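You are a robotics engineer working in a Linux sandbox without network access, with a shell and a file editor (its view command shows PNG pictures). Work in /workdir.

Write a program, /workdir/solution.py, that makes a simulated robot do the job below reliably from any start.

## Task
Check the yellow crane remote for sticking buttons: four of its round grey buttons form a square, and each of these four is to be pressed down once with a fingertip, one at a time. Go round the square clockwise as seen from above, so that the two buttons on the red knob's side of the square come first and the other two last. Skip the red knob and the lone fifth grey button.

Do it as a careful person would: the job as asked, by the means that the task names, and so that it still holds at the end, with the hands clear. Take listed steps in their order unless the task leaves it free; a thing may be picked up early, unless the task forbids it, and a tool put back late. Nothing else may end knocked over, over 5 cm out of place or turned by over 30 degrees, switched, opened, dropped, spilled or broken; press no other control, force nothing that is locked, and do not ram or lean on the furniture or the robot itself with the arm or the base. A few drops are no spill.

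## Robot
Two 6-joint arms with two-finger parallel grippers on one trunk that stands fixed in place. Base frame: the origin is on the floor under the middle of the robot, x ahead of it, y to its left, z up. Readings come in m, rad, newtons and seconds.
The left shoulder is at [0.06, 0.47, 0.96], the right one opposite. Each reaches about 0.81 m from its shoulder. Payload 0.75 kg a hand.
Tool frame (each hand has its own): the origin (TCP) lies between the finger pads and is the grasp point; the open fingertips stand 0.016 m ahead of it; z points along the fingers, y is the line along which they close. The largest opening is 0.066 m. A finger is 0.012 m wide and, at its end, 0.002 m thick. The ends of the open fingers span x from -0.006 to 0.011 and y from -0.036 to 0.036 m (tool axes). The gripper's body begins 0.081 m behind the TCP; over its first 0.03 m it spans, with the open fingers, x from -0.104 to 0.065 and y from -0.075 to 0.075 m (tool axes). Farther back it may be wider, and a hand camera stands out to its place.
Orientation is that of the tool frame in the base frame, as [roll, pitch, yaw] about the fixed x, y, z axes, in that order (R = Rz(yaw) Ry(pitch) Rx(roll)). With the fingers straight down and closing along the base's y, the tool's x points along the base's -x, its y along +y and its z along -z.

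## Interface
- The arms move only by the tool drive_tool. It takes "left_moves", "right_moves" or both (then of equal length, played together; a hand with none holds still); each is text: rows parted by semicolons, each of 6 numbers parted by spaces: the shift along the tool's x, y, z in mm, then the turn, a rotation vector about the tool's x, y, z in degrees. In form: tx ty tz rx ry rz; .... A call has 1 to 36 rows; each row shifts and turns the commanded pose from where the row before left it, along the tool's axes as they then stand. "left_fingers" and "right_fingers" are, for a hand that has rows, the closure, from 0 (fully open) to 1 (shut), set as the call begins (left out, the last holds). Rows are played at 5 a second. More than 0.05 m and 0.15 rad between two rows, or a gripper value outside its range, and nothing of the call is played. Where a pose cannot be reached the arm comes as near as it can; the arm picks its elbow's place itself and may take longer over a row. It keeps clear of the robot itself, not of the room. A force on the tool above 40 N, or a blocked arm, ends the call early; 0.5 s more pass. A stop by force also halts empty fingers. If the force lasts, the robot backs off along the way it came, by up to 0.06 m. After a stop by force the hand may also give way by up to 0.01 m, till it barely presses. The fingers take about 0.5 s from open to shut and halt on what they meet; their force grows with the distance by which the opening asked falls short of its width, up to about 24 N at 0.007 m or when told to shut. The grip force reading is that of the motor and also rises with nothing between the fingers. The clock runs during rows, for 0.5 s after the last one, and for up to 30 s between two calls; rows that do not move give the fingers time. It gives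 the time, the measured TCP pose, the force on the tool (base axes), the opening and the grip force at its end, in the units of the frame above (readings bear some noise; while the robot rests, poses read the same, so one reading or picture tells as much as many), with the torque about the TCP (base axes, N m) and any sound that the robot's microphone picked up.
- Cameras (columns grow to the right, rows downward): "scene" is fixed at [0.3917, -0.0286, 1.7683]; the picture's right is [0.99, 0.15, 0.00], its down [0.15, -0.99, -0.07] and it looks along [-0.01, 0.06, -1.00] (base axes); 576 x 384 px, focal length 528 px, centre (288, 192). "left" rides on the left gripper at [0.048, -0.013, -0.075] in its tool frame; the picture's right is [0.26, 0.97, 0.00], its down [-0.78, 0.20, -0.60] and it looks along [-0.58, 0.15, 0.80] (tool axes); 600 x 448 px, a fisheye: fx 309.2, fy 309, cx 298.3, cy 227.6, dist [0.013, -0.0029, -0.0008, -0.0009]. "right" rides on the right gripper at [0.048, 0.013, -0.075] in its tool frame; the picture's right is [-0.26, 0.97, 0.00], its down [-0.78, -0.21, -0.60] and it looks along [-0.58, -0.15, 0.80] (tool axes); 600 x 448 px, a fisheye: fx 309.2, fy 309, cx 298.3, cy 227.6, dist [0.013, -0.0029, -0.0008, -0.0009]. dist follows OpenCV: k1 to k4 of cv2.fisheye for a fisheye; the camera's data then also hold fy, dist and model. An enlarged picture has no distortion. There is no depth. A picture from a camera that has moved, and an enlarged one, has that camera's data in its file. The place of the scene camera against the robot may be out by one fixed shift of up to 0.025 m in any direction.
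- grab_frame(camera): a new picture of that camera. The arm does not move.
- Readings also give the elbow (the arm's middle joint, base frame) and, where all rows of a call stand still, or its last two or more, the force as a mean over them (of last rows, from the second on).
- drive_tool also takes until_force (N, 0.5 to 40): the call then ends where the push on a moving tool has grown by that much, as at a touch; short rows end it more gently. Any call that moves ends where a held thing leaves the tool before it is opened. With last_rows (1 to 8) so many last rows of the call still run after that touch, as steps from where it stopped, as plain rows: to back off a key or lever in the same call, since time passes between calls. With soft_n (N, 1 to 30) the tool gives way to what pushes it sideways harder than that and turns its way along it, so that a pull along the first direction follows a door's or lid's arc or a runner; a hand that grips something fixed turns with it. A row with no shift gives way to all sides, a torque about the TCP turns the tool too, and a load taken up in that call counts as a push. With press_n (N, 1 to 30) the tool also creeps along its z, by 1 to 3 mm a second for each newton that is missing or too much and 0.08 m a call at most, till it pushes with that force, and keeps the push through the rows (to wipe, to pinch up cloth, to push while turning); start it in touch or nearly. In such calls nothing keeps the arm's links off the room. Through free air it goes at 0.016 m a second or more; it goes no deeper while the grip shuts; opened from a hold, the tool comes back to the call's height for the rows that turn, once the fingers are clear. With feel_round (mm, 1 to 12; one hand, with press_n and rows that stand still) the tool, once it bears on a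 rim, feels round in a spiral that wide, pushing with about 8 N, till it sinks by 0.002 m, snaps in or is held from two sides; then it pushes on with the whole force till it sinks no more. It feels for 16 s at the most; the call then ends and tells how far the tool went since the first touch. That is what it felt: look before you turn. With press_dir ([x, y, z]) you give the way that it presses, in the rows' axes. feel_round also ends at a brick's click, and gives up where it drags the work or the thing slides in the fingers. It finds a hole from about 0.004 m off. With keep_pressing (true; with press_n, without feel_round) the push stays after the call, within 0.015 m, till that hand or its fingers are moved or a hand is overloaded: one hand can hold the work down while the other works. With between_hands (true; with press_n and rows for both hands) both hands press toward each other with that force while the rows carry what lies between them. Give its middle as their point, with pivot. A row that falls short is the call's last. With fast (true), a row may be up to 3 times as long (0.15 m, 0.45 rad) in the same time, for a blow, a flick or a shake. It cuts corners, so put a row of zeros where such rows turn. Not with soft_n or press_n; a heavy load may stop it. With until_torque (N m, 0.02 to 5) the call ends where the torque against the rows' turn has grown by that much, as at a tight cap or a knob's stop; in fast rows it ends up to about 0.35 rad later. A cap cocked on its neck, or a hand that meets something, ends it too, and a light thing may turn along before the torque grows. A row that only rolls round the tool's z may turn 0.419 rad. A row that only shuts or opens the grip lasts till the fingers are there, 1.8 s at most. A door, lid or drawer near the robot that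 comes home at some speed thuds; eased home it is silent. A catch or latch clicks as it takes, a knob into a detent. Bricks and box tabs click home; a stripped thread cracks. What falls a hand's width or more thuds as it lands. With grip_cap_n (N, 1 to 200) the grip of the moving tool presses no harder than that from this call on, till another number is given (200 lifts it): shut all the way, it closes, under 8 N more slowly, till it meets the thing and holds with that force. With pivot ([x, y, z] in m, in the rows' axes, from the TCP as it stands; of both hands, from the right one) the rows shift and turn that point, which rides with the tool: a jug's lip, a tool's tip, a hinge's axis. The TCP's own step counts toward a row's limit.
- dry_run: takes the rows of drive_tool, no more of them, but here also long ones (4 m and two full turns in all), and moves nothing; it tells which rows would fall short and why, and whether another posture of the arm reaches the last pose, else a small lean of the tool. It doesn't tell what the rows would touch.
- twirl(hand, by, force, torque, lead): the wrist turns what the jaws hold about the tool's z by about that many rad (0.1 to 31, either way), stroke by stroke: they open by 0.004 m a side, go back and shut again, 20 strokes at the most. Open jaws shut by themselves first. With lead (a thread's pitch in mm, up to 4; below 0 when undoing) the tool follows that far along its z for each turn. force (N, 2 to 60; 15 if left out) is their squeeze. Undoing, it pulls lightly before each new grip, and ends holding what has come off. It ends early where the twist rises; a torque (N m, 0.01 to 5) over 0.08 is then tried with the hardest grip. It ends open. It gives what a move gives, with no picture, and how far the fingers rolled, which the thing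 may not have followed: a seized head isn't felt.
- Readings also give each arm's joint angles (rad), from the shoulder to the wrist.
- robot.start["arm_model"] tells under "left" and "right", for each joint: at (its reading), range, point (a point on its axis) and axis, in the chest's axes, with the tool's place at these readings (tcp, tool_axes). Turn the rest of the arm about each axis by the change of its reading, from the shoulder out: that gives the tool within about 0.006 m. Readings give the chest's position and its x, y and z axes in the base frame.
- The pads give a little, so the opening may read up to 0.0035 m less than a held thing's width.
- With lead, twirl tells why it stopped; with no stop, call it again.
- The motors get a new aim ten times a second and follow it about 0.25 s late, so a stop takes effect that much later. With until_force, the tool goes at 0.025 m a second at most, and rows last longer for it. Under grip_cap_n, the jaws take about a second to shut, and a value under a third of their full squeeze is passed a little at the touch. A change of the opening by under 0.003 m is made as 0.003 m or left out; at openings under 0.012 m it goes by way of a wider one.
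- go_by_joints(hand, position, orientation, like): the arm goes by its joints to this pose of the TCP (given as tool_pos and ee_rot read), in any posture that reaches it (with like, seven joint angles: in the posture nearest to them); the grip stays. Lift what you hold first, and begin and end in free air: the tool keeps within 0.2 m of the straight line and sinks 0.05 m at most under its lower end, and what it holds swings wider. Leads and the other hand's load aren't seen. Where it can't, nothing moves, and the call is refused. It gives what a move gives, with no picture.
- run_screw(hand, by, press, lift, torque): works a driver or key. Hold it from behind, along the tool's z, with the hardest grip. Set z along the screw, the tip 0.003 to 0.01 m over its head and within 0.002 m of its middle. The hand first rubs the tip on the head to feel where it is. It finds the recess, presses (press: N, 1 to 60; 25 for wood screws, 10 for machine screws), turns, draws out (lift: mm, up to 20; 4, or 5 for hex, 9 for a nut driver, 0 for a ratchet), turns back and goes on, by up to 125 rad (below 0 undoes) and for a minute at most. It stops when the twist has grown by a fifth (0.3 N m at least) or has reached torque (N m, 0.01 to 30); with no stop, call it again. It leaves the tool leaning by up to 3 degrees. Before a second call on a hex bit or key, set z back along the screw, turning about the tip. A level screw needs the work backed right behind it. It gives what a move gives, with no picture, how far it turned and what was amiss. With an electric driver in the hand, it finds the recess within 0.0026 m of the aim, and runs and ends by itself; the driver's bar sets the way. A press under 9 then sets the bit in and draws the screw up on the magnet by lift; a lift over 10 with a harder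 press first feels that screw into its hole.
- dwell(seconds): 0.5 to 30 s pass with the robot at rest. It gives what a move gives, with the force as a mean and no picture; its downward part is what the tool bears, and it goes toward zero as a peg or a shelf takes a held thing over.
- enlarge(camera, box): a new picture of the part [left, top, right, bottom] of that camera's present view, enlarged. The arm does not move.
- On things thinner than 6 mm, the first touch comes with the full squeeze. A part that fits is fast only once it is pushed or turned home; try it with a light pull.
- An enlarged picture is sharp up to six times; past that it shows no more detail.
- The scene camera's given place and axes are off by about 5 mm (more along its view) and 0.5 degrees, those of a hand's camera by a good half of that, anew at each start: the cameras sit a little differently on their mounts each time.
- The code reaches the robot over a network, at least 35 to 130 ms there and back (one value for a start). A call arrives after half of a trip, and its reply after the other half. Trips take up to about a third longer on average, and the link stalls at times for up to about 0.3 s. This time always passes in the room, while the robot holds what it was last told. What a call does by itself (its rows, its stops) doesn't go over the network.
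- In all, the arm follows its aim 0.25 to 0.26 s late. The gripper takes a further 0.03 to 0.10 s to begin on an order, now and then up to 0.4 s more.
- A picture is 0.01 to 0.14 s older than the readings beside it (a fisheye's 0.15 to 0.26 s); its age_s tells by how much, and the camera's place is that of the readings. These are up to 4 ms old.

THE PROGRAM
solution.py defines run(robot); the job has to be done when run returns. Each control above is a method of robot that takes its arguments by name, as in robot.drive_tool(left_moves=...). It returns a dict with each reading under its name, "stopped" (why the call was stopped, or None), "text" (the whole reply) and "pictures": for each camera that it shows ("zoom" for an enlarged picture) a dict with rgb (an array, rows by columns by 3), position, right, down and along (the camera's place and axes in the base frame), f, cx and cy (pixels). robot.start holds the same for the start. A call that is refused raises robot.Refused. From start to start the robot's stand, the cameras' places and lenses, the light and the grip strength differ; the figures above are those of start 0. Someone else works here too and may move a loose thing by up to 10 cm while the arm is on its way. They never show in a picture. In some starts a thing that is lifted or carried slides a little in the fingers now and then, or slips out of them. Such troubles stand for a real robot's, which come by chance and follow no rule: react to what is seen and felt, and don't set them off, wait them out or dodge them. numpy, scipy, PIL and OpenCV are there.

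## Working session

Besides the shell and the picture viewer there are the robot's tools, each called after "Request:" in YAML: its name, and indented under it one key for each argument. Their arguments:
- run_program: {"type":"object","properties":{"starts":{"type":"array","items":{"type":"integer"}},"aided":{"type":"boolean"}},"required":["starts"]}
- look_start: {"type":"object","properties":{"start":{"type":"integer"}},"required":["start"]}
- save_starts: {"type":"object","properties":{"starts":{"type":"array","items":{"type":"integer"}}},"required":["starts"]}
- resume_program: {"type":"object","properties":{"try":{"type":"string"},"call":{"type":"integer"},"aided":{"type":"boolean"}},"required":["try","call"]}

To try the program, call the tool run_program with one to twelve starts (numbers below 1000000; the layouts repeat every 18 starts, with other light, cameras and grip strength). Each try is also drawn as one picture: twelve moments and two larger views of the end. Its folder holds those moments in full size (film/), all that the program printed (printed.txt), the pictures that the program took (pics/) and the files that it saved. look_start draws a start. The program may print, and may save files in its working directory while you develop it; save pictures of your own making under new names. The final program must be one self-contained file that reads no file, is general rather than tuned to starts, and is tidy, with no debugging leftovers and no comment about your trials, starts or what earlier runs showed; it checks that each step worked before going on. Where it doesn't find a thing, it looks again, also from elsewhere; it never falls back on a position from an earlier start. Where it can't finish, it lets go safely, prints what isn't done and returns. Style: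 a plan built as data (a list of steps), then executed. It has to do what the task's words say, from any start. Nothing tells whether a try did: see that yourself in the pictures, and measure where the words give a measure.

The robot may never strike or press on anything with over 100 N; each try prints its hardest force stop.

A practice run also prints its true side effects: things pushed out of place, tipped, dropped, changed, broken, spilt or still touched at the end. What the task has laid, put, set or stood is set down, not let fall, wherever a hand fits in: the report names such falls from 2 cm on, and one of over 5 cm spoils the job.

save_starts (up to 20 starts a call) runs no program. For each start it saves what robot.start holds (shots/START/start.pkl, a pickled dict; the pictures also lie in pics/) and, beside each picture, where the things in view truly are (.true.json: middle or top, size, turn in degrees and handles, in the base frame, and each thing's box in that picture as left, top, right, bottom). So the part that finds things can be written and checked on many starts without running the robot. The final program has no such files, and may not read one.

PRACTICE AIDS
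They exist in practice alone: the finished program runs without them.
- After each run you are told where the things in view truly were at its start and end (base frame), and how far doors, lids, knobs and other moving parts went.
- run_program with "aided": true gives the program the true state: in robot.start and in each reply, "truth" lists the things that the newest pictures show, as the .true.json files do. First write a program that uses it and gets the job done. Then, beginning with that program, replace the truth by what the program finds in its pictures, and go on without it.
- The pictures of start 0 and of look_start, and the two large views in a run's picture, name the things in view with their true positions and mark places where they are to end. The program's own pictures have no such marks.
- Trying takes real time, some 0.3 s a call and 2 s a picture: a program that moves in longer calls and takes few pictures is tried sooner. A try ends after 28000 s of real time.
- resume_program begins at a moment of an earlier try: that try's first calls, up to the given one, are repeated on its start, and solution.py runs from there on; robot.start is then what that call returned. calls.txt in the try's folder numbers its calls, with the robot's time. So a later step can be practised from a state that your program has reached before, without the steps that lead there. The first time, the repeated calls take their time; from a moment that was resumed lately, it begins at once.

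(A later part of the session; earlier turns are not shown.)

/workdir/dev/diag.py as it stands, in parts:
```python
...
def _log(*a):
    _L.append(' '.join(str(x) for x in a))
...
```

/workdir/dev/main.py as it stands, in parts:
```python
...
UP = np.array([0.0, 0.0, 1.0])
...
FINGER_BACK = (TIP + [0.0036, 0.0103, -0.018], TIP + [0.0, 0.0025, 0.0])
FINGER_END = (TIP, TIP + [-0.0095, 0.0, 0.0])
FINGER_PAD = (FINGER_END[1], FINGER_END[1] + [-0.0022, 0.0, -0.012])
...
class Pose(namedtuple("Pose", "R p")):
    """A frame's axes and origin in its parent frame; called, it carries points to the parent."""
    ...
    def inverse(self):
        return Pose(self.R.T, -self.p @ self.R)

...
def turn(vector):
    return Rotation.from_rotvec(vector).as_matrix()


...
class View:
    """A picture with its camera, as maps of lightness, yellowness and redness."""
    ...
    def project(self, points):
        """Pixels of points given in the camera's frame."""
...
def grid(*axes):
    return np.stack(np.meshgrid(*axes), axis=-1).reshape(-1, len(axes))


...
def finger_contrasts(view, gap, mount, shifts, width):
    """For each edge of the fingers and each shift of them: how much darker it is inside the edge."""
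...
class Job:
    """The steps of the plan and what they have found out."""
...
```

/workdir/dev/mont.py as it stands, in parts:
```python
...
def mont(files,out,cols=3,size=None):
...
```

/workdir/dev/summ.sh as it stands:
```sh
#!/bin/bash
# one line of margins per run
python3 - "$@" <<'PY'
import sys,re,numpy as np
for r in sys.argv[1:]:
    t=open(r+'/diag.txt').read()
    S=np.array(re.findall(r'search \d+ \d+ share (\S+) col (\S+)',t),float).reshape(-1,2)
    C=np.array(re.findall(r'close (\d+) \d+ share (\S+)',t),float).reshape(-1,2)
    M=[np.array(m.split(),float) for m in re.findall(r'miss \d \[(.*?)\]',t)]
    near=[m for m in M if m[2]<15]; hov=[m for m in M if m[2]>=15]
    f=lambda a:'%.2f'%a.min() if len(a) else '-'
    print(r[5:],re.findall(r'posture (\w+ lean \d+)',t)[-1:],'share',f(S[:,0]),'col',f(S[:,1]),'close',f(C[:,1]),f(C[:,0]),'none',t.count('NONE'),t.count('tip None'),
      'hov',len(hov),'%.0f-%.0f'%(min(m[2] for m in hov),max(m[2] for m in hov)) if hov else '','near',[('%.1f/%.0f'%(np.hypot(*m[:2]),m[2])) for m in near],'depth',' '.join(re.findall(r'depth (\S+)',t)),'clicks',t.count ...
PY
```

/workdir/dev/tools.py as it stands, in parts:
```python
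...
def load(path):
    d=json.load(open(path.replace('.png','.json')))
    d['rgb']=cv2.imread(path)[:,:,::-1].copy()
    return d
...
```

View /workdir/runs/013_start17/film.png

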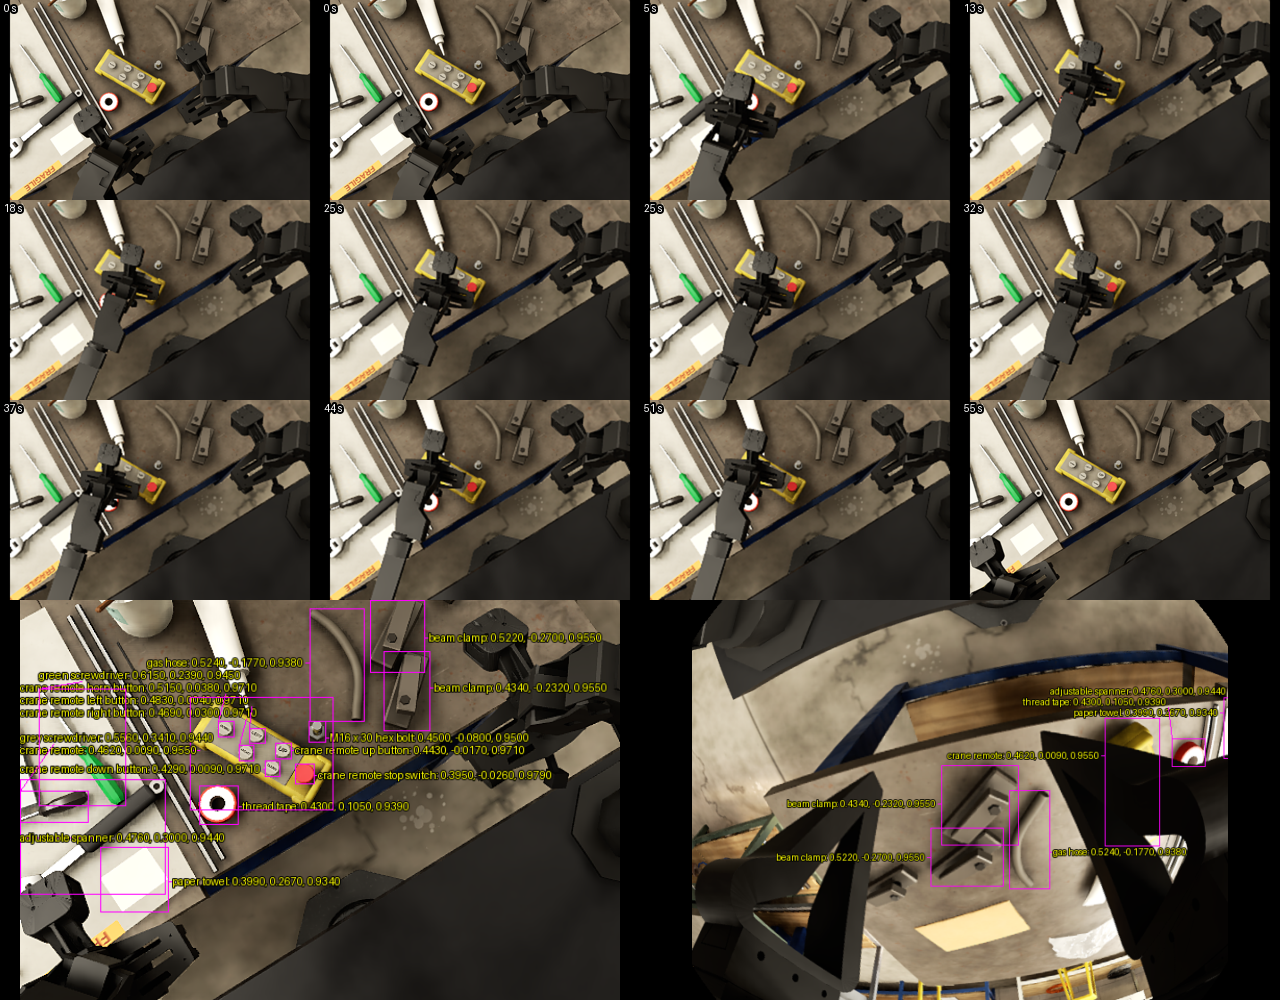

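```bash
cd /workdir && dev/summ.sh runs/013_* && cat runs/013_start17/diag.txt | head -70
```

```text
013_start15 ['left lean 36'] share 0.87 col 1.30 close 0.77 146.00 none 0 1 hov 5 26-31 near ['2.6/8', '2.7/8', '2.2/9', '2.2/9'] depth 4.1 0.3 3.9 0.0 4.1 0.2 4.0 0.1 clicks 4
013_start16 ['left lean 36'] share 0.88 col 1.40 close 0.78 148.00 none 0 1 hov 5 28-32 near ['1.2/10', '0.1/9', '1.3/8', '1.8/9'] depth 4.0 0.1 4.1 -0.1 4.0 0.0 4.0 0.0 clicks 4
013_start17 ['left lean 34'] share 0.89 col 0.95 close 0.78 122.00 none 0 0 hov 5 29-33 near ['2.0/6', '1.1/10', '2.6/8', '1.1/9'] depth 4.0 0.2 4.1 0.1 4.0 0.0 4.0 0.2 clicks 4
1 grab scene up=-0.0 down=-0.0 right=-0.0 left=-0.0 horn=-0.0 remote [460.  12. 955.] -152.0
    search 346 356 share 0.97 col 2.14 moved [0. 0. 0.] [0. 0. 0.] at [470.1  18.8 979.6]
    posture left lean 36
2 drive right t 2.4 pos [ 274.4 -218.1 1153.2] F [12.  13.4 10.1] heard None stop None
3 drive left t 5.4 pos [ 383.7   77.7 1121. ] F [ 12.7 -17.4   8.9] heard None stop None
4 grab left up=-0.0 down=-0.0 right=-0.0 left=-0.0 horn=-0.0 remote [460.  12. 955.] -152.0
5 drive left t 7.5 pos [ 383.6   78.  1121.1] F [ 10.4 -14.6   6.2] heard None stop None
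6 grab left up=-0.0 down=-0.0 right=-0.0 left=-0.0 horn=-0.0 remote [460.  12. 955.] -152.0
    tip [ 1.5 -1.5 -8.4]
7 grab left up=-0.0 down=-0.0 right=-0.0 left=-0.0 horn=-0.0 remote [460.  12. 955.] -152.0
    search 346 352 share 0.98 col 2.11 moved [-18.5   3.5  -1.7] [ 0.4 -2.5 -2. ] at [452.   13.3 977.9]
    posture left lean 34
8 drive left t 10.4 pos [ 410.3   33.4 1069.5] F [-11.9  16.5  -7.4] heard None stop None
9 grab left up=-0.0 down=-0.0 right=-0.0 left=-0.0 horn=-0.0 remote [460.  12. 955.] -152.0
    search 327 341 share 0.96 col 2.03 moved [-0.8 -1.5  0.1] [-0.1 -0.2  0.1] at [452.   11.6 977.9]
10 drive left t 13.3 pos [ 442.9  -12.5 1018.9] F [ 3.1 -4.1  7.5] heard None stop None
11 grab left up=-0.0 down=-0.0 right=-0.0 left=-0.0 horn=-0.0 remote [460.  12. 955.] -152.0
    search 254 272 share 0.93 col 1.42 moved [-1.1  0.6  0.5] [-0.1 -0.2 -0. ] at [450.6  11.6 978.4]
    miss 0 [ 3.6  1.  28.9] corr [0. 0. 0.]
12 drive left t 16.3 pos [ 441.2  -12.7 1021.1] F [ 3.8 -4.7  7.8] heard None stop None
13 grab left up=-0.0 down=-0.0 right=-0.0 left=-0.0 horn=-0.0 remote [460.  12. 955.] -152.0
    search 251 274 share 0.92 col 1.41 moved [ 0.   0.2 -0.3] [-0. -0.  0.] at [450.6  11.9 978.1]
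    miss 0 [ 2.2  1.4 31.1] corr [-0.1 -1.2  0. ]
14 drive left t 18.4 pos [441.4 -14.1 996.6] F [ 3.4 -5.   5.8] heard None stop None
15 grab left up=-0.0 down=-0.0 right=-0.0 left=-0.0 horn=-0.0 remote [460.  12. 955.] -152.0
    close 221 249 share 0.89 col 1.37 moved [-1.4 -0.5  0.5] [-0.   0.  -0.1]
    miss 0 [2.  0.4 6.5] corr [-0.1 -1.2  0. ]
16 drive left t 20.3 pos [442.8 -16.  988.1] F [ 7.7 -7.6 13.2] heard click stop None
17 grab left up=4.0 down=-0.0 right=-0.0 left=-0.0 horn=-0.0 remote [461.  11. 955.] -152.0
    close 165 200 share 0.82 col 1.10 moved [-0.3 -1.4 -0.1] [ 0.  -0.   0.3]
    depth 4.0
18 drive left t 22.2 pos [ 440.7  -12.5 1017.2] F [-10.2  14.3  -8.7] heard None stop None
19 grab left up=-0.0 down=-0.0 right=-0.0 left=-0.0 horn=-0.0 remote [460.  11. 955.] -152.0
    search 263 282 share 0.93 col 1.59 moved [1.7 0.8 1. ] [-0.1  0.   0. ] at [451.1  10.9 979.5]
    depth 0.2
20 drive left t 25.5 pos [ 427.5   10.6 1021.2] F [ 2.3 -4.5  7.1] heard None stop None
21 grab left up=-0.0 down=-0.0 right=-0.0 left=-0.0 horn=-0.0 remote [460.  11. 955.] -152.0
    search 277 302 share 0.92 col 1.66 moved [-1.1 -0.1 -1.4] [-0.   0.  -0.1] at [450.2  10.3 978.1]
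    miss 1 [ 0.7 -0.5 31.5] corr [-0.1 -1.2  0. ]
22 drive left t 27.7 pos [427.5  10.  999.9] F [ 2.3 -4.1  7.7] heard None stop None
23 grab left up=-0.0 down=-0.0 right=-0.0 left=-0.0 horn=-0.0 remote [460.  11. 955.] -152.0
    close 161 183 share 0.88 col 1.22 moved [-1.3 -0.3 -0. ] [ 0.   0.1 -0.1]
    miss 1 [ 0.9 -0.7  9.8] corr [-0.1 -1.2  0. ]
24 drive left t 29.8 pos [428.1   9.6 988.4] F [ 2.4 -4.  11.2] heard click stop None
25 grab left up=-0.0 down=4.0 right=-0.0 left=-0.0 horn=-0.0 remote [461.  11. 955.] -152.0
    close 122 137 share 0.89 col 0.65 moved [-0.5 -0.8  0.3] [-0.1  0.   0. ]
    depth 4.1
26 drive left t 31.9 pos [ 427.1   11.7 1014.3] F [-8.5  9.7 -7.6] heard None stop None
27 grab left up=-0.0 down=-0.0 right=-0.0 left=-0.0 horn=-0.0 remote [461.  11. 955.] -152.0
    search 250 268 share 0.93 col 1.60 moved [ 1.7  0.3 -0. ] [-0.  -0.   0.1] at [450.5   9.6 978.3]
    depth 0.1
28 drive left t 35.1 pos [ 467.6   30.4 1022.9] F [ 2.5 -3.6  8.1] heard None stop None
29 grab left up=-0.0 down=-0.0 right=-0.0 left=-0.0 horn=-0.0 remote [461.  11. 955.] -152.0
    search 258 287 share 0.90 col 1.55 moved [ 0.3  2.6 -2.6] [ 0.3  0.1 -0.1] at [449.8  12.2 975.8]
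    miss 2 [ 0.4 -1.4 33.4] corr [-0.1 -1.2  0. ]
30 drive left t 37.5 pos [468.6  30.  998. ] F [ 1.6 -1.6  6.9] heard None stop None
31 grab left up=-0.0 down=-0.0 right=-0.0 left=-0.0 horn=-0.0 remote [461.  11. 955.] -152.0
    close 158 179 share 0.88 col 1.39 moved [-1.5 -0.   0.3] [ 0.1  0.  -0.2]
    miss 2 [ 1.3 -2.3  8.1] corr [-0.1 -1.2  0. ]
32 drive left t 39.5 pos [469.3  29.3 987.9] F [ 4.7 -4.4 12.6] heard click stop None
33 grab left up=-0.0 down=-0.0 right=4.0 left=-0.0 horn=-0.0 remote [461.  10. 955.] -152.0
    close 144 166 share 0.87 col 1.05 moved [-0.8 -1.1 -0. ] [ 0.   0.  -0.2]
    depth 4.0
34 drive left t 41.5 pos [ 467.5   30.2 1015.9] F [-11.5  13.   -7.5] heard None stop None
35 grab left up=-0.0 down=-0.0 right=-0.0 left=-0.0 horn=-0.0 remote [461.  10. 955.] -152.0
    search 263 296 share 0.89 col 1.62 moved [2.1 0.2 0.1] [-0.2 -0.   0.2] at [449.9  11.2 976.2]
    depth 0.0
36 drive left t 44.4 pos [ 481.6    5.5 1019.9] F [ 4.9 -3.9  6.9] heard None stop None
37 grab left up=-0.0 down=-0.0 right=-0.0 left=-0.0 horn=-0.0 remote [461.  10. 955.] -152.0
    search 199 220 share 0.90 col 0.95 moved [ 1.3  0.5 -0.5] [-0.  -0.   0.2] at [451.   12.2 975.7]
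```

```bash
cd /workdir && head -20 runs/013_start15/diag.txt; ls runs/013_start15/pics | head -20; cat dev/tools.py; cat dev/mont.py
```

```text
1 grab scene up=-0.0 down=-0.0 right=-0.0 left=-0.0 horn=-0.0 remote [460.  12. 955.] -152.0
    search 352 364 share 0.97 col 2.28 moved [0. 0. 0.] [0. 0. 0.] at [442.9  -4.1 977.4]
    posture left lean 35
2 drive right t 2.5 pos [ 280.6 -200.1 1153.9] F [ 9.9 14.7 12. ] heard None stop None
3 drive left t 5.5 pos [ 363.5   56.4 1120.1] F [ 11.2 -18.    8.7] heard None stop None
4 grab left up=-0.0 down=-0.0 right=-0.0 left=-0.0 horn=-0.0 remote [460.  12. 955.] -152.0
5 drive left t 7.7 pos [ 363.4   56.5 1119.2] F [ 5.  -7.6  0.1] heard None stop None
6 grab left up=-0.0 down=-0.0 right=-0.0 left=-0.0 horn=-0.0 remote [460.  12. 955.] -152.0
    tip None
7 drive left t 9.5 pos [ 402.6   72.7 1111.5] F [-11.6  12.6  -6.8] heard None stop None
8 drive left t 11.5 pos [ 403.6   71.5 1112.3] F [-11.5  10.4  -7.2] heard None stop None
9 grab left up=-0.0 down=-0.0 right=-0.0 left=-0.0 horn=-0.0 remote [460.  12. 955.] -152.0
10 drive left t 13.7 pos [ 403.8   71.4 1112.5] F [-7.2  7.3 -4.9] heard None stop None
11 grab left up=-0.0 down=-0.0 right=-0.0 left=-0.0 horn=-0.0 remote [460.  12. 955.] -152.0
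    tip [-3.7 -2.2 -1. ]
12 grab left up=-0.0 down=-0.0 right=-0.0 left=-0.0 horn=-0.0 remote [460.  12. 955.] -152.0
    search 343 347 share 0.99 col 2.10 moved [4.4 0.5 2.1] [-1.6  3.4  0.1] at [446.6  -1.5 979.5]
    posture left lean 36
13 drive left t 16.5 pos [ 396.6   29.3 1076.8] F [-10.4  16.3  -6.2] heard None stop None
14 grab left up=-0.0 down=-0.0 right=-0.0 left=-0.0 horn=-0.0 remote [460.  12. 955.] -152.0
000_left.json
000_left.png
000_right.json
000_right.png
000_scene.json
000_scene.png
001_scene.json
001_scene.png
005_left.json
005_left.png
007_left.json
007_left.png
011_left.json
011_left.png
013_left.json
013_left.png
014_left.json
014_left.png
016_left.json
016_left.png
import sys,json,cv2,numpy as np
sys.path.insert(0,'/workdir/dev')
import main as S
from main import *
from mont import mont
np.set_printoptions(precision=1, suppress=True, linewidth=200)
def load(path):
    d=json.load(open(path.replace('.png','.json')))
    d['rgb']=cv2.imread(path)[:,:,::-1].copy()
    return d
def draw(pic,v,pose,sc=3,skip=None,box=None):
    im=cv2.resize(np.ascontiguousarray(pic['rgb'][:,:,::-1]),None,fx=sc,fy=sc,interpolation=cv2.INTER_CUBIC)
    if pose is None: return im
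    e=match_edges(v,pose,2,skip)
    px=v.project(pose(e.points)); hit=e.strong&(np.abs(((px-e.pixels)*e.normals).sum(1))<1.2)
    for q,u,h in zip(px,e.visible,hit):
        if np.abs(q).max()<2000: cv2.circle(im,np.int32(((q+0.5)*sc-0.5)*16),20,(0,200,0) if h else (0,0,255) if u else (255,100,0),-1,16,4)
    if box: im=im[box[1]*sc:box[3]*sc,box[0]*sc:box[2]*sc]
    return im
import sys,cv2,numpy as np,os
def mont(files,out,cols=3,size=None):
    ims=[]
    for f in files:
        im=cv2.imread(f) if isinstance(f,str) else f
        if size is None: size=im.shape[1::-1]
        im=cv2.resize(im,size)
        if isinstance(f,str): cv2.putText(im,os.path.basename(f)[:-4],(5,20),0,0.6,(0,255,0),2)
        ims.append(im)
    while len(ims)%cols: ims.append(np.zeros_like(ims[0]))
    cv2.imwrite(out,np.vstack([np.hstack(ims[i:i+cols]) for i in range(0,len(ims),cols)]))
if __name__=='__main__':
    mont(sys.argv[3:],sys.argv[1],int(sys.argv[2]))
```

```bash
cd /workdir && cat > dev/t14.py <<'EOF'
from tools import *
import glob,re
np.set_printoptions(precision=2, suppress=True, linewidth=200)
def tipdbg(shots,mount):
    shift=np.zeros(3)
    for span,count,width in ((0.015,25,2.5),(0.002,15,1.0)):
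        shifts=shift+grid(*[np.linspace(-span,span,count)]*3)
        c=np.array([c for shot in shots for c in finger_contrasts(*shot,mount,shifts,width)])
        b=np.argmax(c.mean(0)); shift=shifts[b]
    return shift,c[:,b]
import pickle
ims=[]
for st,pairs in ((15,[(5,7),(11,13)]),(16,[(5,7),(11,13)])):
    s=pickle.load(open(f'/workdir/shots/{st}/start.pkl','rb'))
    pose=Pose(Rotation.from_euler('xyz',s['left_ee_rot']).as_matrix(),np.array(s['left_tool_pos']))
    mount=pose.inverse()@View(s['pictures']['left']).camera
    for a,b in pairs:
        pa,pb=[load(f'/workdir/runs/013_start{st}/pics/{k:03d}_left.png') for k in (a,b)]
        shots=[(View(pa),0.066),(View(pb),0.0)]
        sh,c=tipdbg(shots,mount); print(st,a,sh*1000,c,c.mean())
        for pic,(v,gap) in zip((pa,pb),shots):
            im=np.ascontiguousarray(pic['rgb'][:,:,::-1])
            for s0,e0 in [FINGER_BACK,FINGER_END,FINGER_PAD] if gap>0.01 else [FINGER_BACK]:
                for side in (-1,1):
                    pts=(np.linspace(s0,e0,14)[1:-1]+[0,gap/2,0])*[1,side,1]+sh
                    for q in v.project(mount.inverse()(pts)): cv2.circle(im,np.int32(q+.5),1,(0,255,0),-1)
            ims.append(im)
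mont(ims[:4],'/workdir/dev/a.png',2)
EOF
cd dev && python3 t14.py
```

```text
15 5 [-3.07 -2.89 -3.  ] [ 0.98  0.99  0.02  0.85 -0.01  1.    0.85  1.  ] 0.70968974
15 11 [-3.75 -2.21 -0.96] [0.67 1.   0.97 1.   0.82 1.   0.98 1.  ] 0.9298459
16 5 [-4.71  0.57  3.18] [0.96 0.74 0.16 1.   0.23 1.   1.   1.  ] 0.76226276
16 11 [-5.    0.57  3.75] [0.54 0.92 0.79 0.8  0.9  1.   1.   1.  ] 0.86886704
```

View /workdir/dev/a.png

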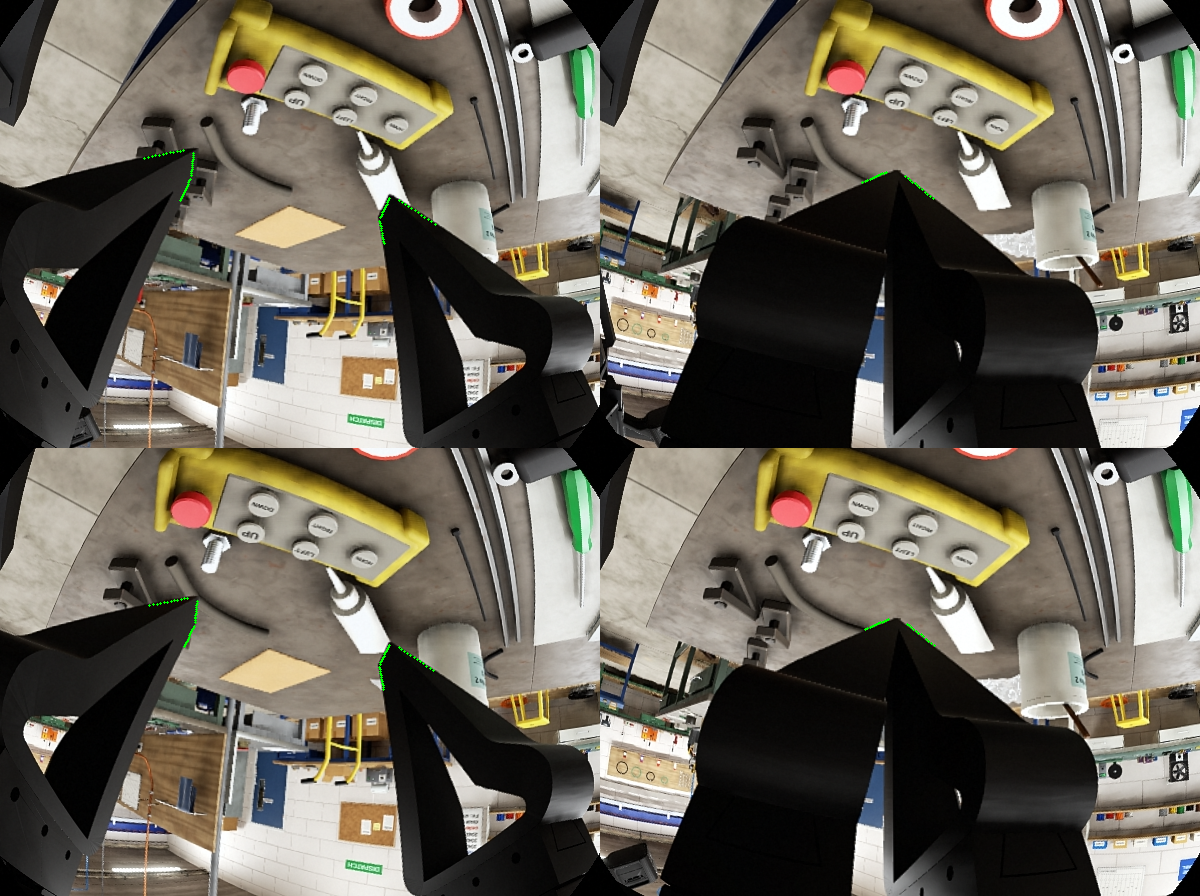

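```bash
cd /workdir && cat > dev/inject.py <<'EOF'

# ===== development: shift the belief, as if the remote had been moved =====
_carry = Job.carry_out
_state = {}
def _co(self, action, *arguments):
    if not _state:
        rng = np.random.default_rng(int(abs(self.robot.start['left_tool_pos'][0] * 1e4 + self.robot.start['right_tool_pos'][1] * 1e7)))
        _state['rng'] = rng
        _state['when'] = {('survey',), ('press', 0) if rng.random() < 0.6 else ('press', int(rng.integers(1, 4)))}
    key = (action.__name__, *arguments)
    if key in _state['when']:
        _state['when'].discard(key)
        rng = _state['rng']
        a = rng.uniform(0, 2 * np.pi); d = 0.1 if key == ('survey',) else rng.choice([0.02, 0.045, 0.07, 0.1]); yaw = rng.uniform(-15, 15)
        if key != ('survey',): a = rng.uniform(np.pi / 3, 5 * np.pi / 3)
        self.remote = Pose(turn(np.radians(yaw) * UP) @ self.remote.R, self.remote.p + d * np.array([np.cos(a), np.sin(a), 0]))
        print('INJECT', key, 'd', d, 'dir %.0f yaw %.0f' % (np.degrees(a), yaw)); _log('INJECT', key)
    return _carry(self, action, *arguments)
Job.carry_out = _co
EOF
cat dev/main.py dev/diag.py dev/inject.py > solution.py
```

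```text
(no output)
```

Request:
run_program:
  starts: [18,19,20,21,22,23]
  aided: true

```text
start 18: the program ran to its end; ended at 55 s after 44 calls; force stops 0; side effects: none; picture: runs/014_start18/film.png
truly, at the start (base frame, m): crane remote up button middle [0.491, -0.015, 0.971], slid to -0.0 (shut 0.0, open 0.004); crane remote down button middle [0.477, 0.011, 0.971], slid to -0.0 (shut 0.0, open 0.004); crane remote right button middle [0.517, 0.032, 0.971], slid to -0.0 (shut 0.0, open 0.004); crane remote left button middle [0.531, 0.006, 0.971], slid to -0.0 (shut 0.0, open 0.004); crane remote horn button middle [0.564, 0.04, 0.971], slid to -0.0 (shut 0.0, open 0.004); crane remote stop switch middle [0.444, -0.024, 0.979], turned to -0.0 degrees (shut 0.0, open 60.0); thread tape middle [0.48, 0.105, 0.939], turned 150.0 degrees; M16 x 30 hex bolt middle [0.5, -0.08, 0.95], turned 90.0 degrees; beam clamp middle [0.484, -0.232, 0.955], turned 131.0 degrees; paper towel middle [0.449, 0.267, 0.934], its own corners [[0.482, 0.23, 0.934], [0.475, 0.309, 0.934], [0.416, 0.304, 0.934], [0.423, 0.225, 0.934]], 100% lying open; crane remote middle [0.51, 0.012, 0.955], turned -152.0 degrees; gas hose middle [0.574, -0.177, 0.938]; adjustable spanner middle [0.526, 0.3, 0.944], turned 100.0 degrees; beam clamp middle [0.572, -0.27, 0.955], turned 123.0 degrees; green screwdriver middle [0.665, 0.239, 0.945], turned 6.0 degrees; steel rod middle [0.63, 0.159, 0.934], turned -180.0 degrees
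truly, at the end (base frame, m): crane remote up button middle [0.492, -0.016, 0.971], slid to -0.0 (shut 0.0, open 0.004); crane remote down button middle [0.477, 0.011, 0.971], slid to -0.0 (shut 0.0, open 0.004); crane remote right button middle [0.517, 0.032, 0.971], slid to -0.0 (shut 0.0, open 0.004); crane remote left button middle [0.531, 0.006, 0.971], slid to -0.0 (shut 0.0, open 0.004); crane remote horn button middle [0.564, 0.04, 0.971], slid to -0.0 (shut 0.0, open 0.004); crane remote stop switch middle [0.444, -0.024, 0.979], turned to 0.0 degrees (shut 0.0, open 60.0); paper towel middle [0.449, 0.267, 0.934], its own corners [[0.482, 0.23, 0.934], [0.475, 0.309, 0.934], [0.416, 0.304, 0.934], [0.423, 0.225, 0.934]], 100% lying open; beam clamp middle [0.484, -0.232, 0.955], turned 131.0 degrees; thread tape middle [0.48, 0.105, 0.939], turned 150.0 degrees; adjustable spanner middle [0.526, 0.3, 0.944], turned 100.0 degrees; M16 x 30 hex bolt middle [0.5, -0.08, 0.95], turned 90.0 degrees; beam clamp middle [0.572, -0.27, 0.955], turned 123.0 degrees; gas hose middle [0.574, -0.177, 0.938]; crane remote middle [0.51, 0.011, 0.955], turned -152.0 degrees; grey screwdriver middle [0.606, 0.341, 0.944], turned 80.0 degrees; green screwdriver middle [0.665, 0.239, 0.945], turned 6.0 degrees
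truly, parts that move: crane remote up button slides from 0 (shut) to 4 (open) mm: -0 at the start, -0 to 4 on the way, -0 at the end; crane remote down button slides from 0 (shut) to 4 (open) mm: -0 at the start, -0 to 4 on the way, -0 at the end; crane remote right button slides from 0 (shut) to 4 (open) mm: -0 at the start, -0 to 4 on the way, -0 at the end; crane remote left button slides from 0 (shut) to 4 (open) mm: -0 at the start, -0 to 4 on the way, -0 at the end; crane remote horn button slides from 0 (shut) to 4 (open) mm: -0 at the start, -0 to -0 on the way, -0 at the end; crane remote stop switch turns from 0 (shut) to 60 (open) degrees: -0 at the start, -0 to -0 on the way, 0 at the end
INJECT ('survey',) d 0.1 dir 164 yaw -11
INJECT ('press', 0) d 0.02 dir 195 yaw -12
Button 1 went 4.2 mm down.
Button 1 came back up.
Button 2 went 4.0 mm down.
Button 2 came back up.
Button 3 went 4.1 mm down.
Button 3 came back up.
Button 4 went 3.9 mm down.
Button 4 came back up.
Each of the four buttons was pressed once, clockwise.

start 19: the program ran to its end; ended at 61 s after 48 calls; force stops 0; side effects: none; picture: runs/014_start19/film.png
truly, at the start (base frame, m): crane remote up button middle [0.441, 0.035, 0.971], slid to -0.0 (shut 0.0, open 0.004); crane remote down button middle [0.427, 0.061, 0.971], slid to -0.0 (shut 0.0, open 0.004); crane remote right button middle [0.467, 0.082, 0.971], slid to -0.0 (shut 0.0, open 0.004); crane remote left button middle [0.481, 0.056, 0.971], slid to -0.0 (shut 0.0, open 0.004); crane remote horn button middle [0.514, 0.09, 0.971], slid to -0.0 (shut 0.0, open 0.004); crane remote stop switch middle [0.394, 0.026, 0.979], turned to -0.0 degrees (shut 0.0, open 60.0); M16 x 30 hex bolt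 middle [0.45, -0.03, 0.95], turned 90.0 degrees; beam clamp middle [0.434, -0.182, 0.955], turned 131.0 degrees; thread tape middle [0.43, 0.155, 0.939], turned 150.0 degrees; crane remote middle [0.46, 0.062, 0.955], turned -152.0 degrees; paper towel middle [0.399, 0.317, 0.934], its own corners [[0.432, 0.28, 0.934], [0.425, 0.359, 0.934], [0.366, 0.354, 0.934], [0.373, 0.275, 0.934]], 100% lying open; gas hose middle [0.524, -0.127, 0.938]; beam clamp middle [0.522, -0.22, 0.955], turned 123.0 degrees; adjustable spanner middle [0.476, 0.35, 0.944], turned 100.0 degrees; steel rod middle [0.58, 0.209, 0.934], turned -180.0 degrees; green screwdriver middle [0.615, 0.289, 0.945], turned 6.0 degrees
truly, at the end (base frame, m): crane remote up button middle [0.444, 0.032, 0.971], slid to -0.0 (shut 0.0, open 0.004); crane remote down button middle [0.43, 0.058, 0.971], slid to -0.0 (shut 0.0, open 0.004); crane remote right button middle [0.469, 0.079, 0.971], slid to -0.0 (shut 0.0, open 0.004); crane remote left button middle [0.484, 0.053, 0.971], slid to -0.0 (shut 0.0, open 0.004); crane remote horn button middle [0.516, 0.087, 0.971], slid to -0.0 (shut 0.0, open 0.004); crane remote stop switch middle [0.396, 0.023, 0.979], turned to 0.0 degrees (shut 0.0, open 60.0); beam clamp middle [0.434, -0.182, 0.955], turned 131.0 degrees; paper towel middle [0.399, 0.317, 0.934], its own corners [[0.432, 0.28, 0.934], [0.425, 0.359, 0.934], [0.366, 0.354, 0.934], [0.373, 0.275, 0.934]], 100% lying open; thread tape middle [0.43, 0.155, 0.939], turned 150.0 degrees; beam clamp middle [0.522, -0.22, 0.955], turned 123.0 degrees; M16 x 30 hex bolt middle [0.45, -0.03, 0.95], turned 90.0 degrees; adjustable spanner middle [0.476, 0.35, 0.944], turned 100.0 degrees; gas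 hose middle [0.524, -0.127, 0.938]; crane remote middle [0.462, 0.059, 0.955], turned -152.0 degrees; green screwdriver middle [0.615, 0.289, 0.945], turned 6.0 degrees; grey screwdriver middle [0.556, 0.391, 0.944], turned 80.0 degrees
truly, parts that move: crane remote up button slides from 0 (shut) to 4 (open) mm: -0 at the start, -0 to 4 on the way, -0 at the end; crane remote down button slides from 0 (shut) to 4 (open) mm: -0 at the start, -0 to 4 on the way, -0 at the end; crane remote right button slides from 0 (shut) to 4 (open) mm: -0 at the start, -0 to 4 on the way, -0 at the end; crane remote left button slides from 0 (shut) to 4 (open) mm: -0 at the start, -0 to 4 on the way, -0 at the end; crane remote horn button slides from 0 (shut) to 4 (open) mm: -0 at the start, -0 to -0 on the way, -0 at the end; crane remote stop switch turns from 0 (shut) to 60 (open) degrees: -0 at the start, -0 to -0 on the way, 0 at the end
INJECT ('survey',) d 0.1 dir 9 yaw 9
INJECT ('press', 0) d 0.045 dir 259 yaw 0
Button 1 went 3.9 mm down.
Button 1 came back up.
Button 2 went 4.0 mm down.
Button 2 came back up.
Button 3 went 3.9 mm down.
Button 3 came back up.
Button 4 went 4.1 mm down.
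Button 4 came back up.
Each of the four buttons was pressed once, clockwise.

start 20: the program ran to its end; ended at 78 s after 59 calls; force stops 0; side effects: none; picture: runs/014_start20/film.png
truly, at the start (base frame, m): crane remote up button middle [0.441, -0.015, 0.971], slid to -0.0 (shut 0.0, open 0.004); crane remote down button middle [0.427, 0.011, 0.971], slid to -0.0 (shut 0.0, open 0.004); crane remote right button middle [0.467, 0.032, 0.971], slid to -0.0 (shut 0.0, open 0.004); crane remote left button middle [0.481, 0.006, 0.971], slid to -0.0 (shut 0.0, open 0.004); crane remote horn button middle [0.514, 0.04, 0.971], slid to -0.0 (shut 0.0, open 0.004); crane remote stop switch middle [0.394, -0.024, 0.979], turned to -0.0 degrees (shut 0.0, open 60.0); thread tape middle [0.43, 0.105, 0.939], turned 150.0 degrees; M16 x 30 hex bolt middle [0.45, -0.08, 0.95], turned 90.0 degrees; paper towel middle [0.399, 0.267, 0.934], its own corners [[0.432, 0.23, 0.934], [0.425, 0.309, 0.934], [0.366, 0.304, 0.934], [0.373, 0.225, 0.934]], 100% lying open; beam clamp middle [0.434, -0.232, 0.955], turned 131.0 degrees; crane remote middle [0.46, 0.012, 0.955], turned -152.0 degrees; gas hose middle [0.524, -0.177, 0.938]; adjustable spanner middle [0.476, 0.3, 0.944], turned 100.0 degrees; beam clamp middle [0.522, -0.27, 0.955], turned 123.0 degrees; green screwdriver middle [0.615, 0.239, 0.945], turned 6.0 degrees; steel rod middle [0.58, 0.159, 0.934], turned -180.0 degrees
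truly, at the end (base frame, m): crane remote up button middle [0.442, -0.017, 0.971], slid to -0.0 (shut 0.0, open 0.004); crane remote down button middle [0.428, 0.01, 0.971], slid to -0.0 (shut 0.0, open 0.004); crane remote right button middle [0.468, 0.031, 0.971], slid to -0.0 (shut 0.0, open 0.004); crane remote left button middle [0.482, 0.005, 0.971], slid to -0.0 (shut 0.0, open 0.004); crane remote horn button middle [0.515, 0.039, 0.971], slid to -0.0 (shut 0.0, open 0.004); crane remote stop switch middle [0.395, -0.025, 0.979], turned to 0.0 degrees (shut 0.0, open 60.0); paper towel middle [0.399, 0.267, 0.934], its own corners [[0.432, 0.23, 0.934], [0.425, 0.309, 0.934], [0.366, 0.304, 0.934], [0.373, 0.225, 0.934]], 100% lying open; beam clamp middle [0.434, -0.232, 0.955], turned 131.0 degrees; adjustable spanner middle [0.476, 0.3, 0.944], turned 100.0 degrees; thread tape middle [0.43, 0.105, 0.939], turned 150.0 degrees; M16 x 30 hex bolt middle [0.45, -0.08, 0.95], turned 90.0 degrees; beam clamp middle [0.522, -0.27, 0.955], turned 123.0 degrees; gas hose middle [0.524, -0.177, 0.938]; grey screwdriver middle [0.556, 0.341, 0.944], turned 80.0 degrees; crane remote middle [0.461, 0.01, 0.955], turned -152.0 degrees; green screwdriver middle [0.615, 0.239, 0.945], turned 6.0 degrees
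truly, parts that move: crane remote up button slides from 0 (shut) to 4 (open) mm: -0 at the start, -0 to 4 on the way, -0 at the end; crane remote down button slides from 0 (shut) to 4 (open) mm: -0 at the start, -0 to 4 on the way, -0 at the end; crane remote right button slides from 0 (shut) to 4 (open) mm: -0 at the start, -0 to 4 on the way, -0 at the end; crane remote left button slides from 0 (shut) to 4 (open) mm: -0 at the start, -0 to 4 on the way, -0 at the end; crane remote horn button slides from 0 (shut) to 4 (open) mm: -0 at the start, -0 to -0 on the way, -0 at the end; crane remote stop switch turns from 0 (shut) to 60 (open) degrees: -0 at the start, -0 to -0 on the way, 0 at the end
INJECT ('survey',) d 0.1 dir 193 yaw -9
Looking again: the hand's camera does not show the remote and the fingertip.
Button 1 went 4.0 mm down.
Button 1 came back up.
INJECT ('press', 1) d 0.07 dir 200 yaw -4
Button 2 went 4.1 mm down.
Button 2 came back up.
Button 3 went 4.0 mm down.
Button 3 came back up.
Button 4 went 4.0 mm down.
Button 4 came back up.
Each of the four buttons was pressed once, clockwise.

start 21: the program ran to its end; ended at 5 s after 3 calls; force stops 0; side effects: none; picture: runs/014_start21/film.png
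truly, at the start (base frame, m): crane remote up button middle [0.491, -0.015, 0.971], slid to -0.0 (shut 0.0, open 0.004); crane remote down button middle [0.477, 0.011, 0.971], slid to -0.0 (shut 0.0, open 0.004); crane remote right button middle [0.517, 0.033, 0.971], slid to -0.0 (shut 0.0, open 0.004); crane remote left button middle [0.531, 0.006, 0.971], slid to -0.0 (shut 0.0, open 0.004); crane remote horn button middle [0.564, 0.04, 0.971], slid to -0.0 (shut 0.0, open 0.004); crane remote stop switch middle [0.444, -0.023, 0.979], turned to -0.0 degrees (shut 0.0, open 60.0); paper towel middle [0.449, 0.267, 0.934], its own corners [[0.482, 0.23, 0.934], [0.475, 0.31, 0.934], [0.415, 0.304, 0.934], [0.422, 0.225, 0.934]], 100% lying open; thread tape middle [0.48, 0.105, 0.939], turned 150.0 degrees; M16 x 30 hex bolt middle [0.5, -0.08, 0.95], turned 90.0 degrees; crane remote middle [0.51, 0.012, 0.955], turned -152.0 degrees; adjustable spanner middle [0.526, 0.3, 0.944], turned 100.0 degrees; beam clamp middle [0.484, -0.232, 0.955], turned 131.0 degrees; green screwdriver middle [0.665, 0.239, 0.945], turned 6.0 degrees; grey screwdriver middle [0.606, 0.341, 0.944], turned 80.0 degrees; gas hose middle [0.574, -0.177, 0.938]; steel rod middle [0.63, 0.159, 0.934], turned -180.0 degrees
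truly, at the end (base frame, m): crane remote up button middle [0.491, -0.015, 0.971], slid to -0.0 (shut 0.0, open 0.004); crane remote down button middle [0.477, 0.011, 0.971], slid to -0.0 (shut 0.0, open 0.004); crane remote right button middle [0.517, 0.033, 0.971], slid to -0.0 (shut 0.0, open 0.004); crane remote left button middle [0.531, 0.006, 0.971], slid to -0.0 (shut 0.0, open 0.004); crane remote horn button middle [0.564, 0.04, 0.971], slid to -0.0 (shut 0.0, open 0.004); crane remote stop switch middle [0.444, -0.023, 0.979], turned to -0.0 degrees (shut 0.0, open 60.0); paper towel middle [0.449, 0.267, 0.934], its own corners [[0.482, 0.23, 0.934], [0.475, 0.31, 0.934], [0.415, 0.304, 0.934], [0.422, 0.225, 0.934]], 100% lying open; beam clamp middle [0.484, -0.232, 0.955], turned 131.0 degrees; adjustable spanner middle [0.526, 0.3, 0.944], turned 100.0 degrees; thread tape middle [0.48, 0.105, 0.939], turned 150.0 degrees; M16 x 30 hex bolt middle [0.5, -0.08, 0.95], turned 90.0 degrees; grey screwdriver middle [0.606, 0.341, 0.944], turned 80.0 degrees; pump pliers middle [0.432, 0.575, 0.94], turned 82.0 degrees; pump pliers handle middle [0.372, 0.578, 0.94], turned to 27.0 degrees (shut 0.0, open 27.0); beam clamp middle [0.572, -0.27, 0.955], turned 123.0 degrees; gas hose middle [0.574, -0.177, 0.938]
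truly, parts that move: crane remote up button slides from 0 (shut) to 4 (open) mm: -0 at the start, -0 to -0 on the way, -0 at the end; crane remote down button slides from 0 (shut) to 4 (open) mm: -0 at the start, -0 to -0 on the way, -0 at the end; crane remote right button slides from 0 (shut) to 4 (open) mm: -0 at the start, -0 to -0 on the way, -0 at the end; crane remote left button slides from 0 (shut) to 4 (open) mm: -0 at the start, -0 to -0 on the way, -0 at the end; crane remote horn button slides from 0 (shut) to 4 (open) mm: -0 at the start, -0 to -0 on the way, -0 at the end; crane remote stop switch turns from 0 (shut) to 60 (open) degrees: -0 at the start, -0 to -0 on the way, -0 at the end; pump pliers handle turns from 0 (shut) to 27 (open) degrees: 27 at the start, 27 to 27 on the way, 27 at the end
INJECT ('survey',) d 0.1 dir 328 yaw -2
Could not bring a hand near it: the remote is out of reach. Not done: bring a hand near it; press button 1; let button 1 come back up; press button 2; let button 2 come back up; press button 3; let button 3 come back up; press button 4; let button 4 come back up; take the hands clear.

start 22: the program ran to its end; ended at 70 s after 54 calls; force stops 0; side effects: none; picture: runs/014_start22/film.png
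truly, at the start (base frame, m): crane remote up button middle [0.441, 0.035, 0.971], slid to -0.0 (shut 0.0, open 0.004); crane remote down button middle [0.427, 0.061, 0.971], slid to -0.0 (shut 0.0, open 0.004); crane remote right button middle [0.467, 0.082, 0.971], slid to -0.0 (shut 0.0, open 0.004); crane remote left button middle [0.481, 0.056, 0.971], slid to -0.0 (shut 0.0, open 0.004); crane remote horn button middle [0.514, 0.09, 0.971], slid to -0.0 (shut 0.0, open 0.004); crane remote stop switch middle [0.394, 0.026, 0.979], turned to -0.0 degrees (shut 0.0, open 60.0); M16 x 30 hex bolt middle [0.45, -0.03, 0.95], turned 90.0 degrees; thread tape middle [0.43, 0.155, 0.939], turned 150.0 degrees; beam clamp middle [0.434, -0.182, 0.955], turned 131.0 degrees; crane remote middle [0.46, 0.062, 0.955], turned -152.0 degrees; paper towel middle [0.399, 0.317, 0.934], its own corners [[0.432, 0.28, 0.934], [0.425, 0.359, 0.934], [0.366, 0.354, 0.934], [0.373, 0.275, 0.934]], 100% lying open; gas hose middle [0.524, -0.127, 0.938]; beam clamp middle [0.522, -0.22, 0.955], turned 123.0 degrees; adjustable spanner middle [0.476, 0.35, 0.944], turned 100.0 degrees; steel rod middle [0.58, 0.209, 0.934], turned -180.0 degrees; steel rod middle [0.59, 0.189, 0.934], turned 180.0 degrees
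truly, at the end (base frame, m): crane remote up button middle [0.443, 0.033, 0.971], slid to -0.0 (shut 0.0, open 0.004); crane remote down button middle [0.428, 0.06, 0.971], slid to -0.0 (shut 0.0, open 0.004); crane remote right button middle [0.468, 0.081, 0.971], slid to -0.0 (shut 0.0, open 0.004); crane remote left button middle [0.482, 0.054, 0.971], slid to -0.0 (shut 0.0, open 0.004); crane remote horn button middle [0.515, 0.089, 0.971], slid to -0.0 (shut 0.0, open 0.004); crane remote stop switch middle [0.395, 0.025, 0.979], turned to 0.0 degrees (shut 0.0, open 60.0); beam clamp middle [0.434, -0.182, 0.955], turned 131.0 degrees; paper towel middle [0.399, 0.317, 0.934], its own corners [[0.432, 0.28, 0.934], [0.425, 0.359, 0.934], [0.366, 0.354, 0.934], [0.373, 0.275, 0.934]], 100% lying open; thread tape middle [0.43, 0.155, 0.939], turned 150.0 degrees; M16 x 30 hex bolt middle [0.45, -0.03, 0.95], turned 90.0 degrees; adjustable spanner middle [0.476, 0.35, 0.944], turned 100.0 degrees; beam clamp middle [0.522, -0.22, 0.955], turned 123.0 degrees; gas hose middle [0.524, -0.127, 0.938]; crane remote middle [0.461, 0.06, 0.955], turned -152.0 degrees; green screwdriver middle [0.615, 0.289, 0.945], turned 6.0 degrees; grey screwdriver middle [0.556, 0.391, 0.944], turned 80.0 degrees
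truly, parts that move: crane remote up button slides from 0 (shut) to 4 (open) mm: -0 at the start, -0 to 4 on the way, -0 at the end; crane remote down button slides from 0 (shut) to 4 (open) mm: -0 at the start, -0 to 4 on the way, -0 at the end; crane remote right button slides from 0 (shut) to 4 (open) mm: -0 at the start, -0 to 4 on the way, -0 at the end; crane remote left button slides from 0 (shut) to 4 (open) mm: -0 at the start, -0 to 4 on the way, -0 at the end; crane remote horn button slides from 0 (shut) to 4 (open) mm: -0 at the start, -0 to -0 on the way, -0 at the end; crane remote stop switch turns from 0 (shut) to 60 (open) degrees: -0 at the start, -0 to -0 on the way, 0 at the end
INJECT ('survey',) d 0.1 dir 20 yaw 2
INJECT ('press', 0) d 0.1 dir 218 yaw -5
Button 1 went 4.0 mm down.
Button 1 came back up.
Button 2 went 4.0 mm down.
Button 2 came back up.
Button 3 went 4.0 mm down.
Button 3 came back up.
Button 4 went 4.0 mm down.
Button 4 came back up.
Each of the four buttons was pressed once, clockwise.

start 23: the program ran to its end; ended at 61 s after 46 calls; force stops 0; side effects: none; picture: runs/014_start23/film.png
truly, at the start (base frame, m): crane remote up button middle [0.441, -0.015, 0.971], slid to -0.0 (shut 0.0, open 0.004); crane remote down button middle [0.427, 0.011, 0.971], slid to -0.0 (shut 0.0, open 0.004); crane remote right button middle [0.467, 0.032, 0.971], slid to -0.0 (shut 0.0, open 0.004); crane remote left button middle [0.481, 0.006, 0.971], slid to -0.0 (shut 0.0, open 0.004); crane remote horn button middle [0.514, 0.04, 0.971], slid to -0.0 (shut 0.0, open 0.004); crane remote stop switch middle [0.394, -0.024, 0.979], turned to -0.0 degrees (shut 0.0, open 60.0); thread tape middle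 [0.43, 0.105, 0.939], turned 150.0 degrees; paper towel middle [0.399, 0.267, 0.934], its own corners [[0.432, 0.23, 0.934], [0.425, 0.309, 0.934], [0.366, 0.304, 0.934], [0.373, 0.225, 0.934]], 100% lying open; M16 x 30 hex bolt middle [0.45, -0.08, 0.95], turned 90.0 degrees; beam clamp middle [0.434, -0.232, 0.955], turned 131.0 degrees; crane remote middle [0.46, 0.012, 0.955], turned -152.0 degrees; adjustable spanner middle [0.476, 0.3, 0.944], turned 100.0 degrees; green screwdriver middle [0.615, 0.239, 0.945], turned 6.0 degrees; gas hose middle [0.524, -0.177, 0.938]; steel rod middle [0.58, 0.159, 0.934], turned -180.0 degrees; grey screwdriver middle [0.556, 0.341, 0.944], turned 80.0 degrees
truly, at the end (base frame, m): crane remote up button middle [0.444, -0.018, 0.971], slid to -0.0 (shut 0.0, open 0.004); crane remote down button middle [0.43, 0.008, 0.971], slid to -0.0 (shut 0.0, open 0.004); crane remote right button middle [0.469, 0.029, 0.971], slid to -0.0 (shut 0.0, open 0.004); crane remote left button middle [0.484, 0.003, 0.971], slid to -0.0 (shut 0.0, open 0.004); crane remote horn button middle [0.516, 0.037, 0.971], slid to -0.0 (shut 0.0, open 0.004); crane remote stop switch middle [0.396, -0.027, 0.979], turned to 0.0 degrees (shut 0.0, open 60.0); paper towel middle [0.399, 0.267, 0.934], its own corners [[0.432, 0.23, 0.934], [0.425, 0.309, 0.934], [0.366, 0.304, 0.934], [0.373, 0.225, 0.934]], 100% lying open; adjustable spanner middle [0.476, 0.3, 0.944], turned 100.0 degrees; beam clamp middle [0.434, -0.232, 0.955], turned 131.0 degrees; thread tape middle [0.43, 0.105, 0.939], turned 150.0 degrees; grey screwdriver middle [0.556, 0.341, 0.944], turned 80.0 degrees; M16 x 30 hex bolt middle [0.45, -0.08, 0.95], turned 90.0 degrees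; green screwdriver middle [0.615, 0.239, 0.945], turned 6.0 degrees; beam clamp middle [0.522, -0.27, 0.955], turned 123.0 degrees; gas hose middle [0.524, -0.177, 0.938]; steel rod middle [0.58, 0.159, 0.934], turned -180.0 degrees
truly, parts that move: crane remote up button slides from 0 (shut) to 4 (open) mm: -0 at the start, -0 to 4 on the way, -0 at the end; crane remote down button slides from 0 (shut) to 4 (open) mm: -0 at the start, -0 to 4 on the way, -0 at the end; crane remote right button slides from 0 (shut) to 4 (open) mm: -0 at the start, -0 to 4 on the way, -0 at the end; crane remote left button slides from 0 (shut) to 4 (open) mm: -0 at the start, -0 to 4 on the way, -0 at the end; crane remote horn button slides from 0 (shut) to 4 (open) mm: -0 at the start, -0 to -0 on the way, -0 at the end; crane remote stop switch turns from 0 (shut) to 60 (open) degrees: -0 at the start, -0 to -0 on the way, 0 at the end
INJECT ('survey',) d 0.1 dir 190 yaw 13
Button 1 went 4.1 mm down.
Button 1 came back up.
Button 2 went 4.0 mm down.
Button 2 came back up.
Button 3 went 4.0 mm down.
Button 3 came back up.
INJECT ('press', 3) d 0.07 dir 156 yaw 13
Button 4 went 4.1 mm down.
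Button 4 came back up.
Each of the four buttons was pressed once, clockwise.
```

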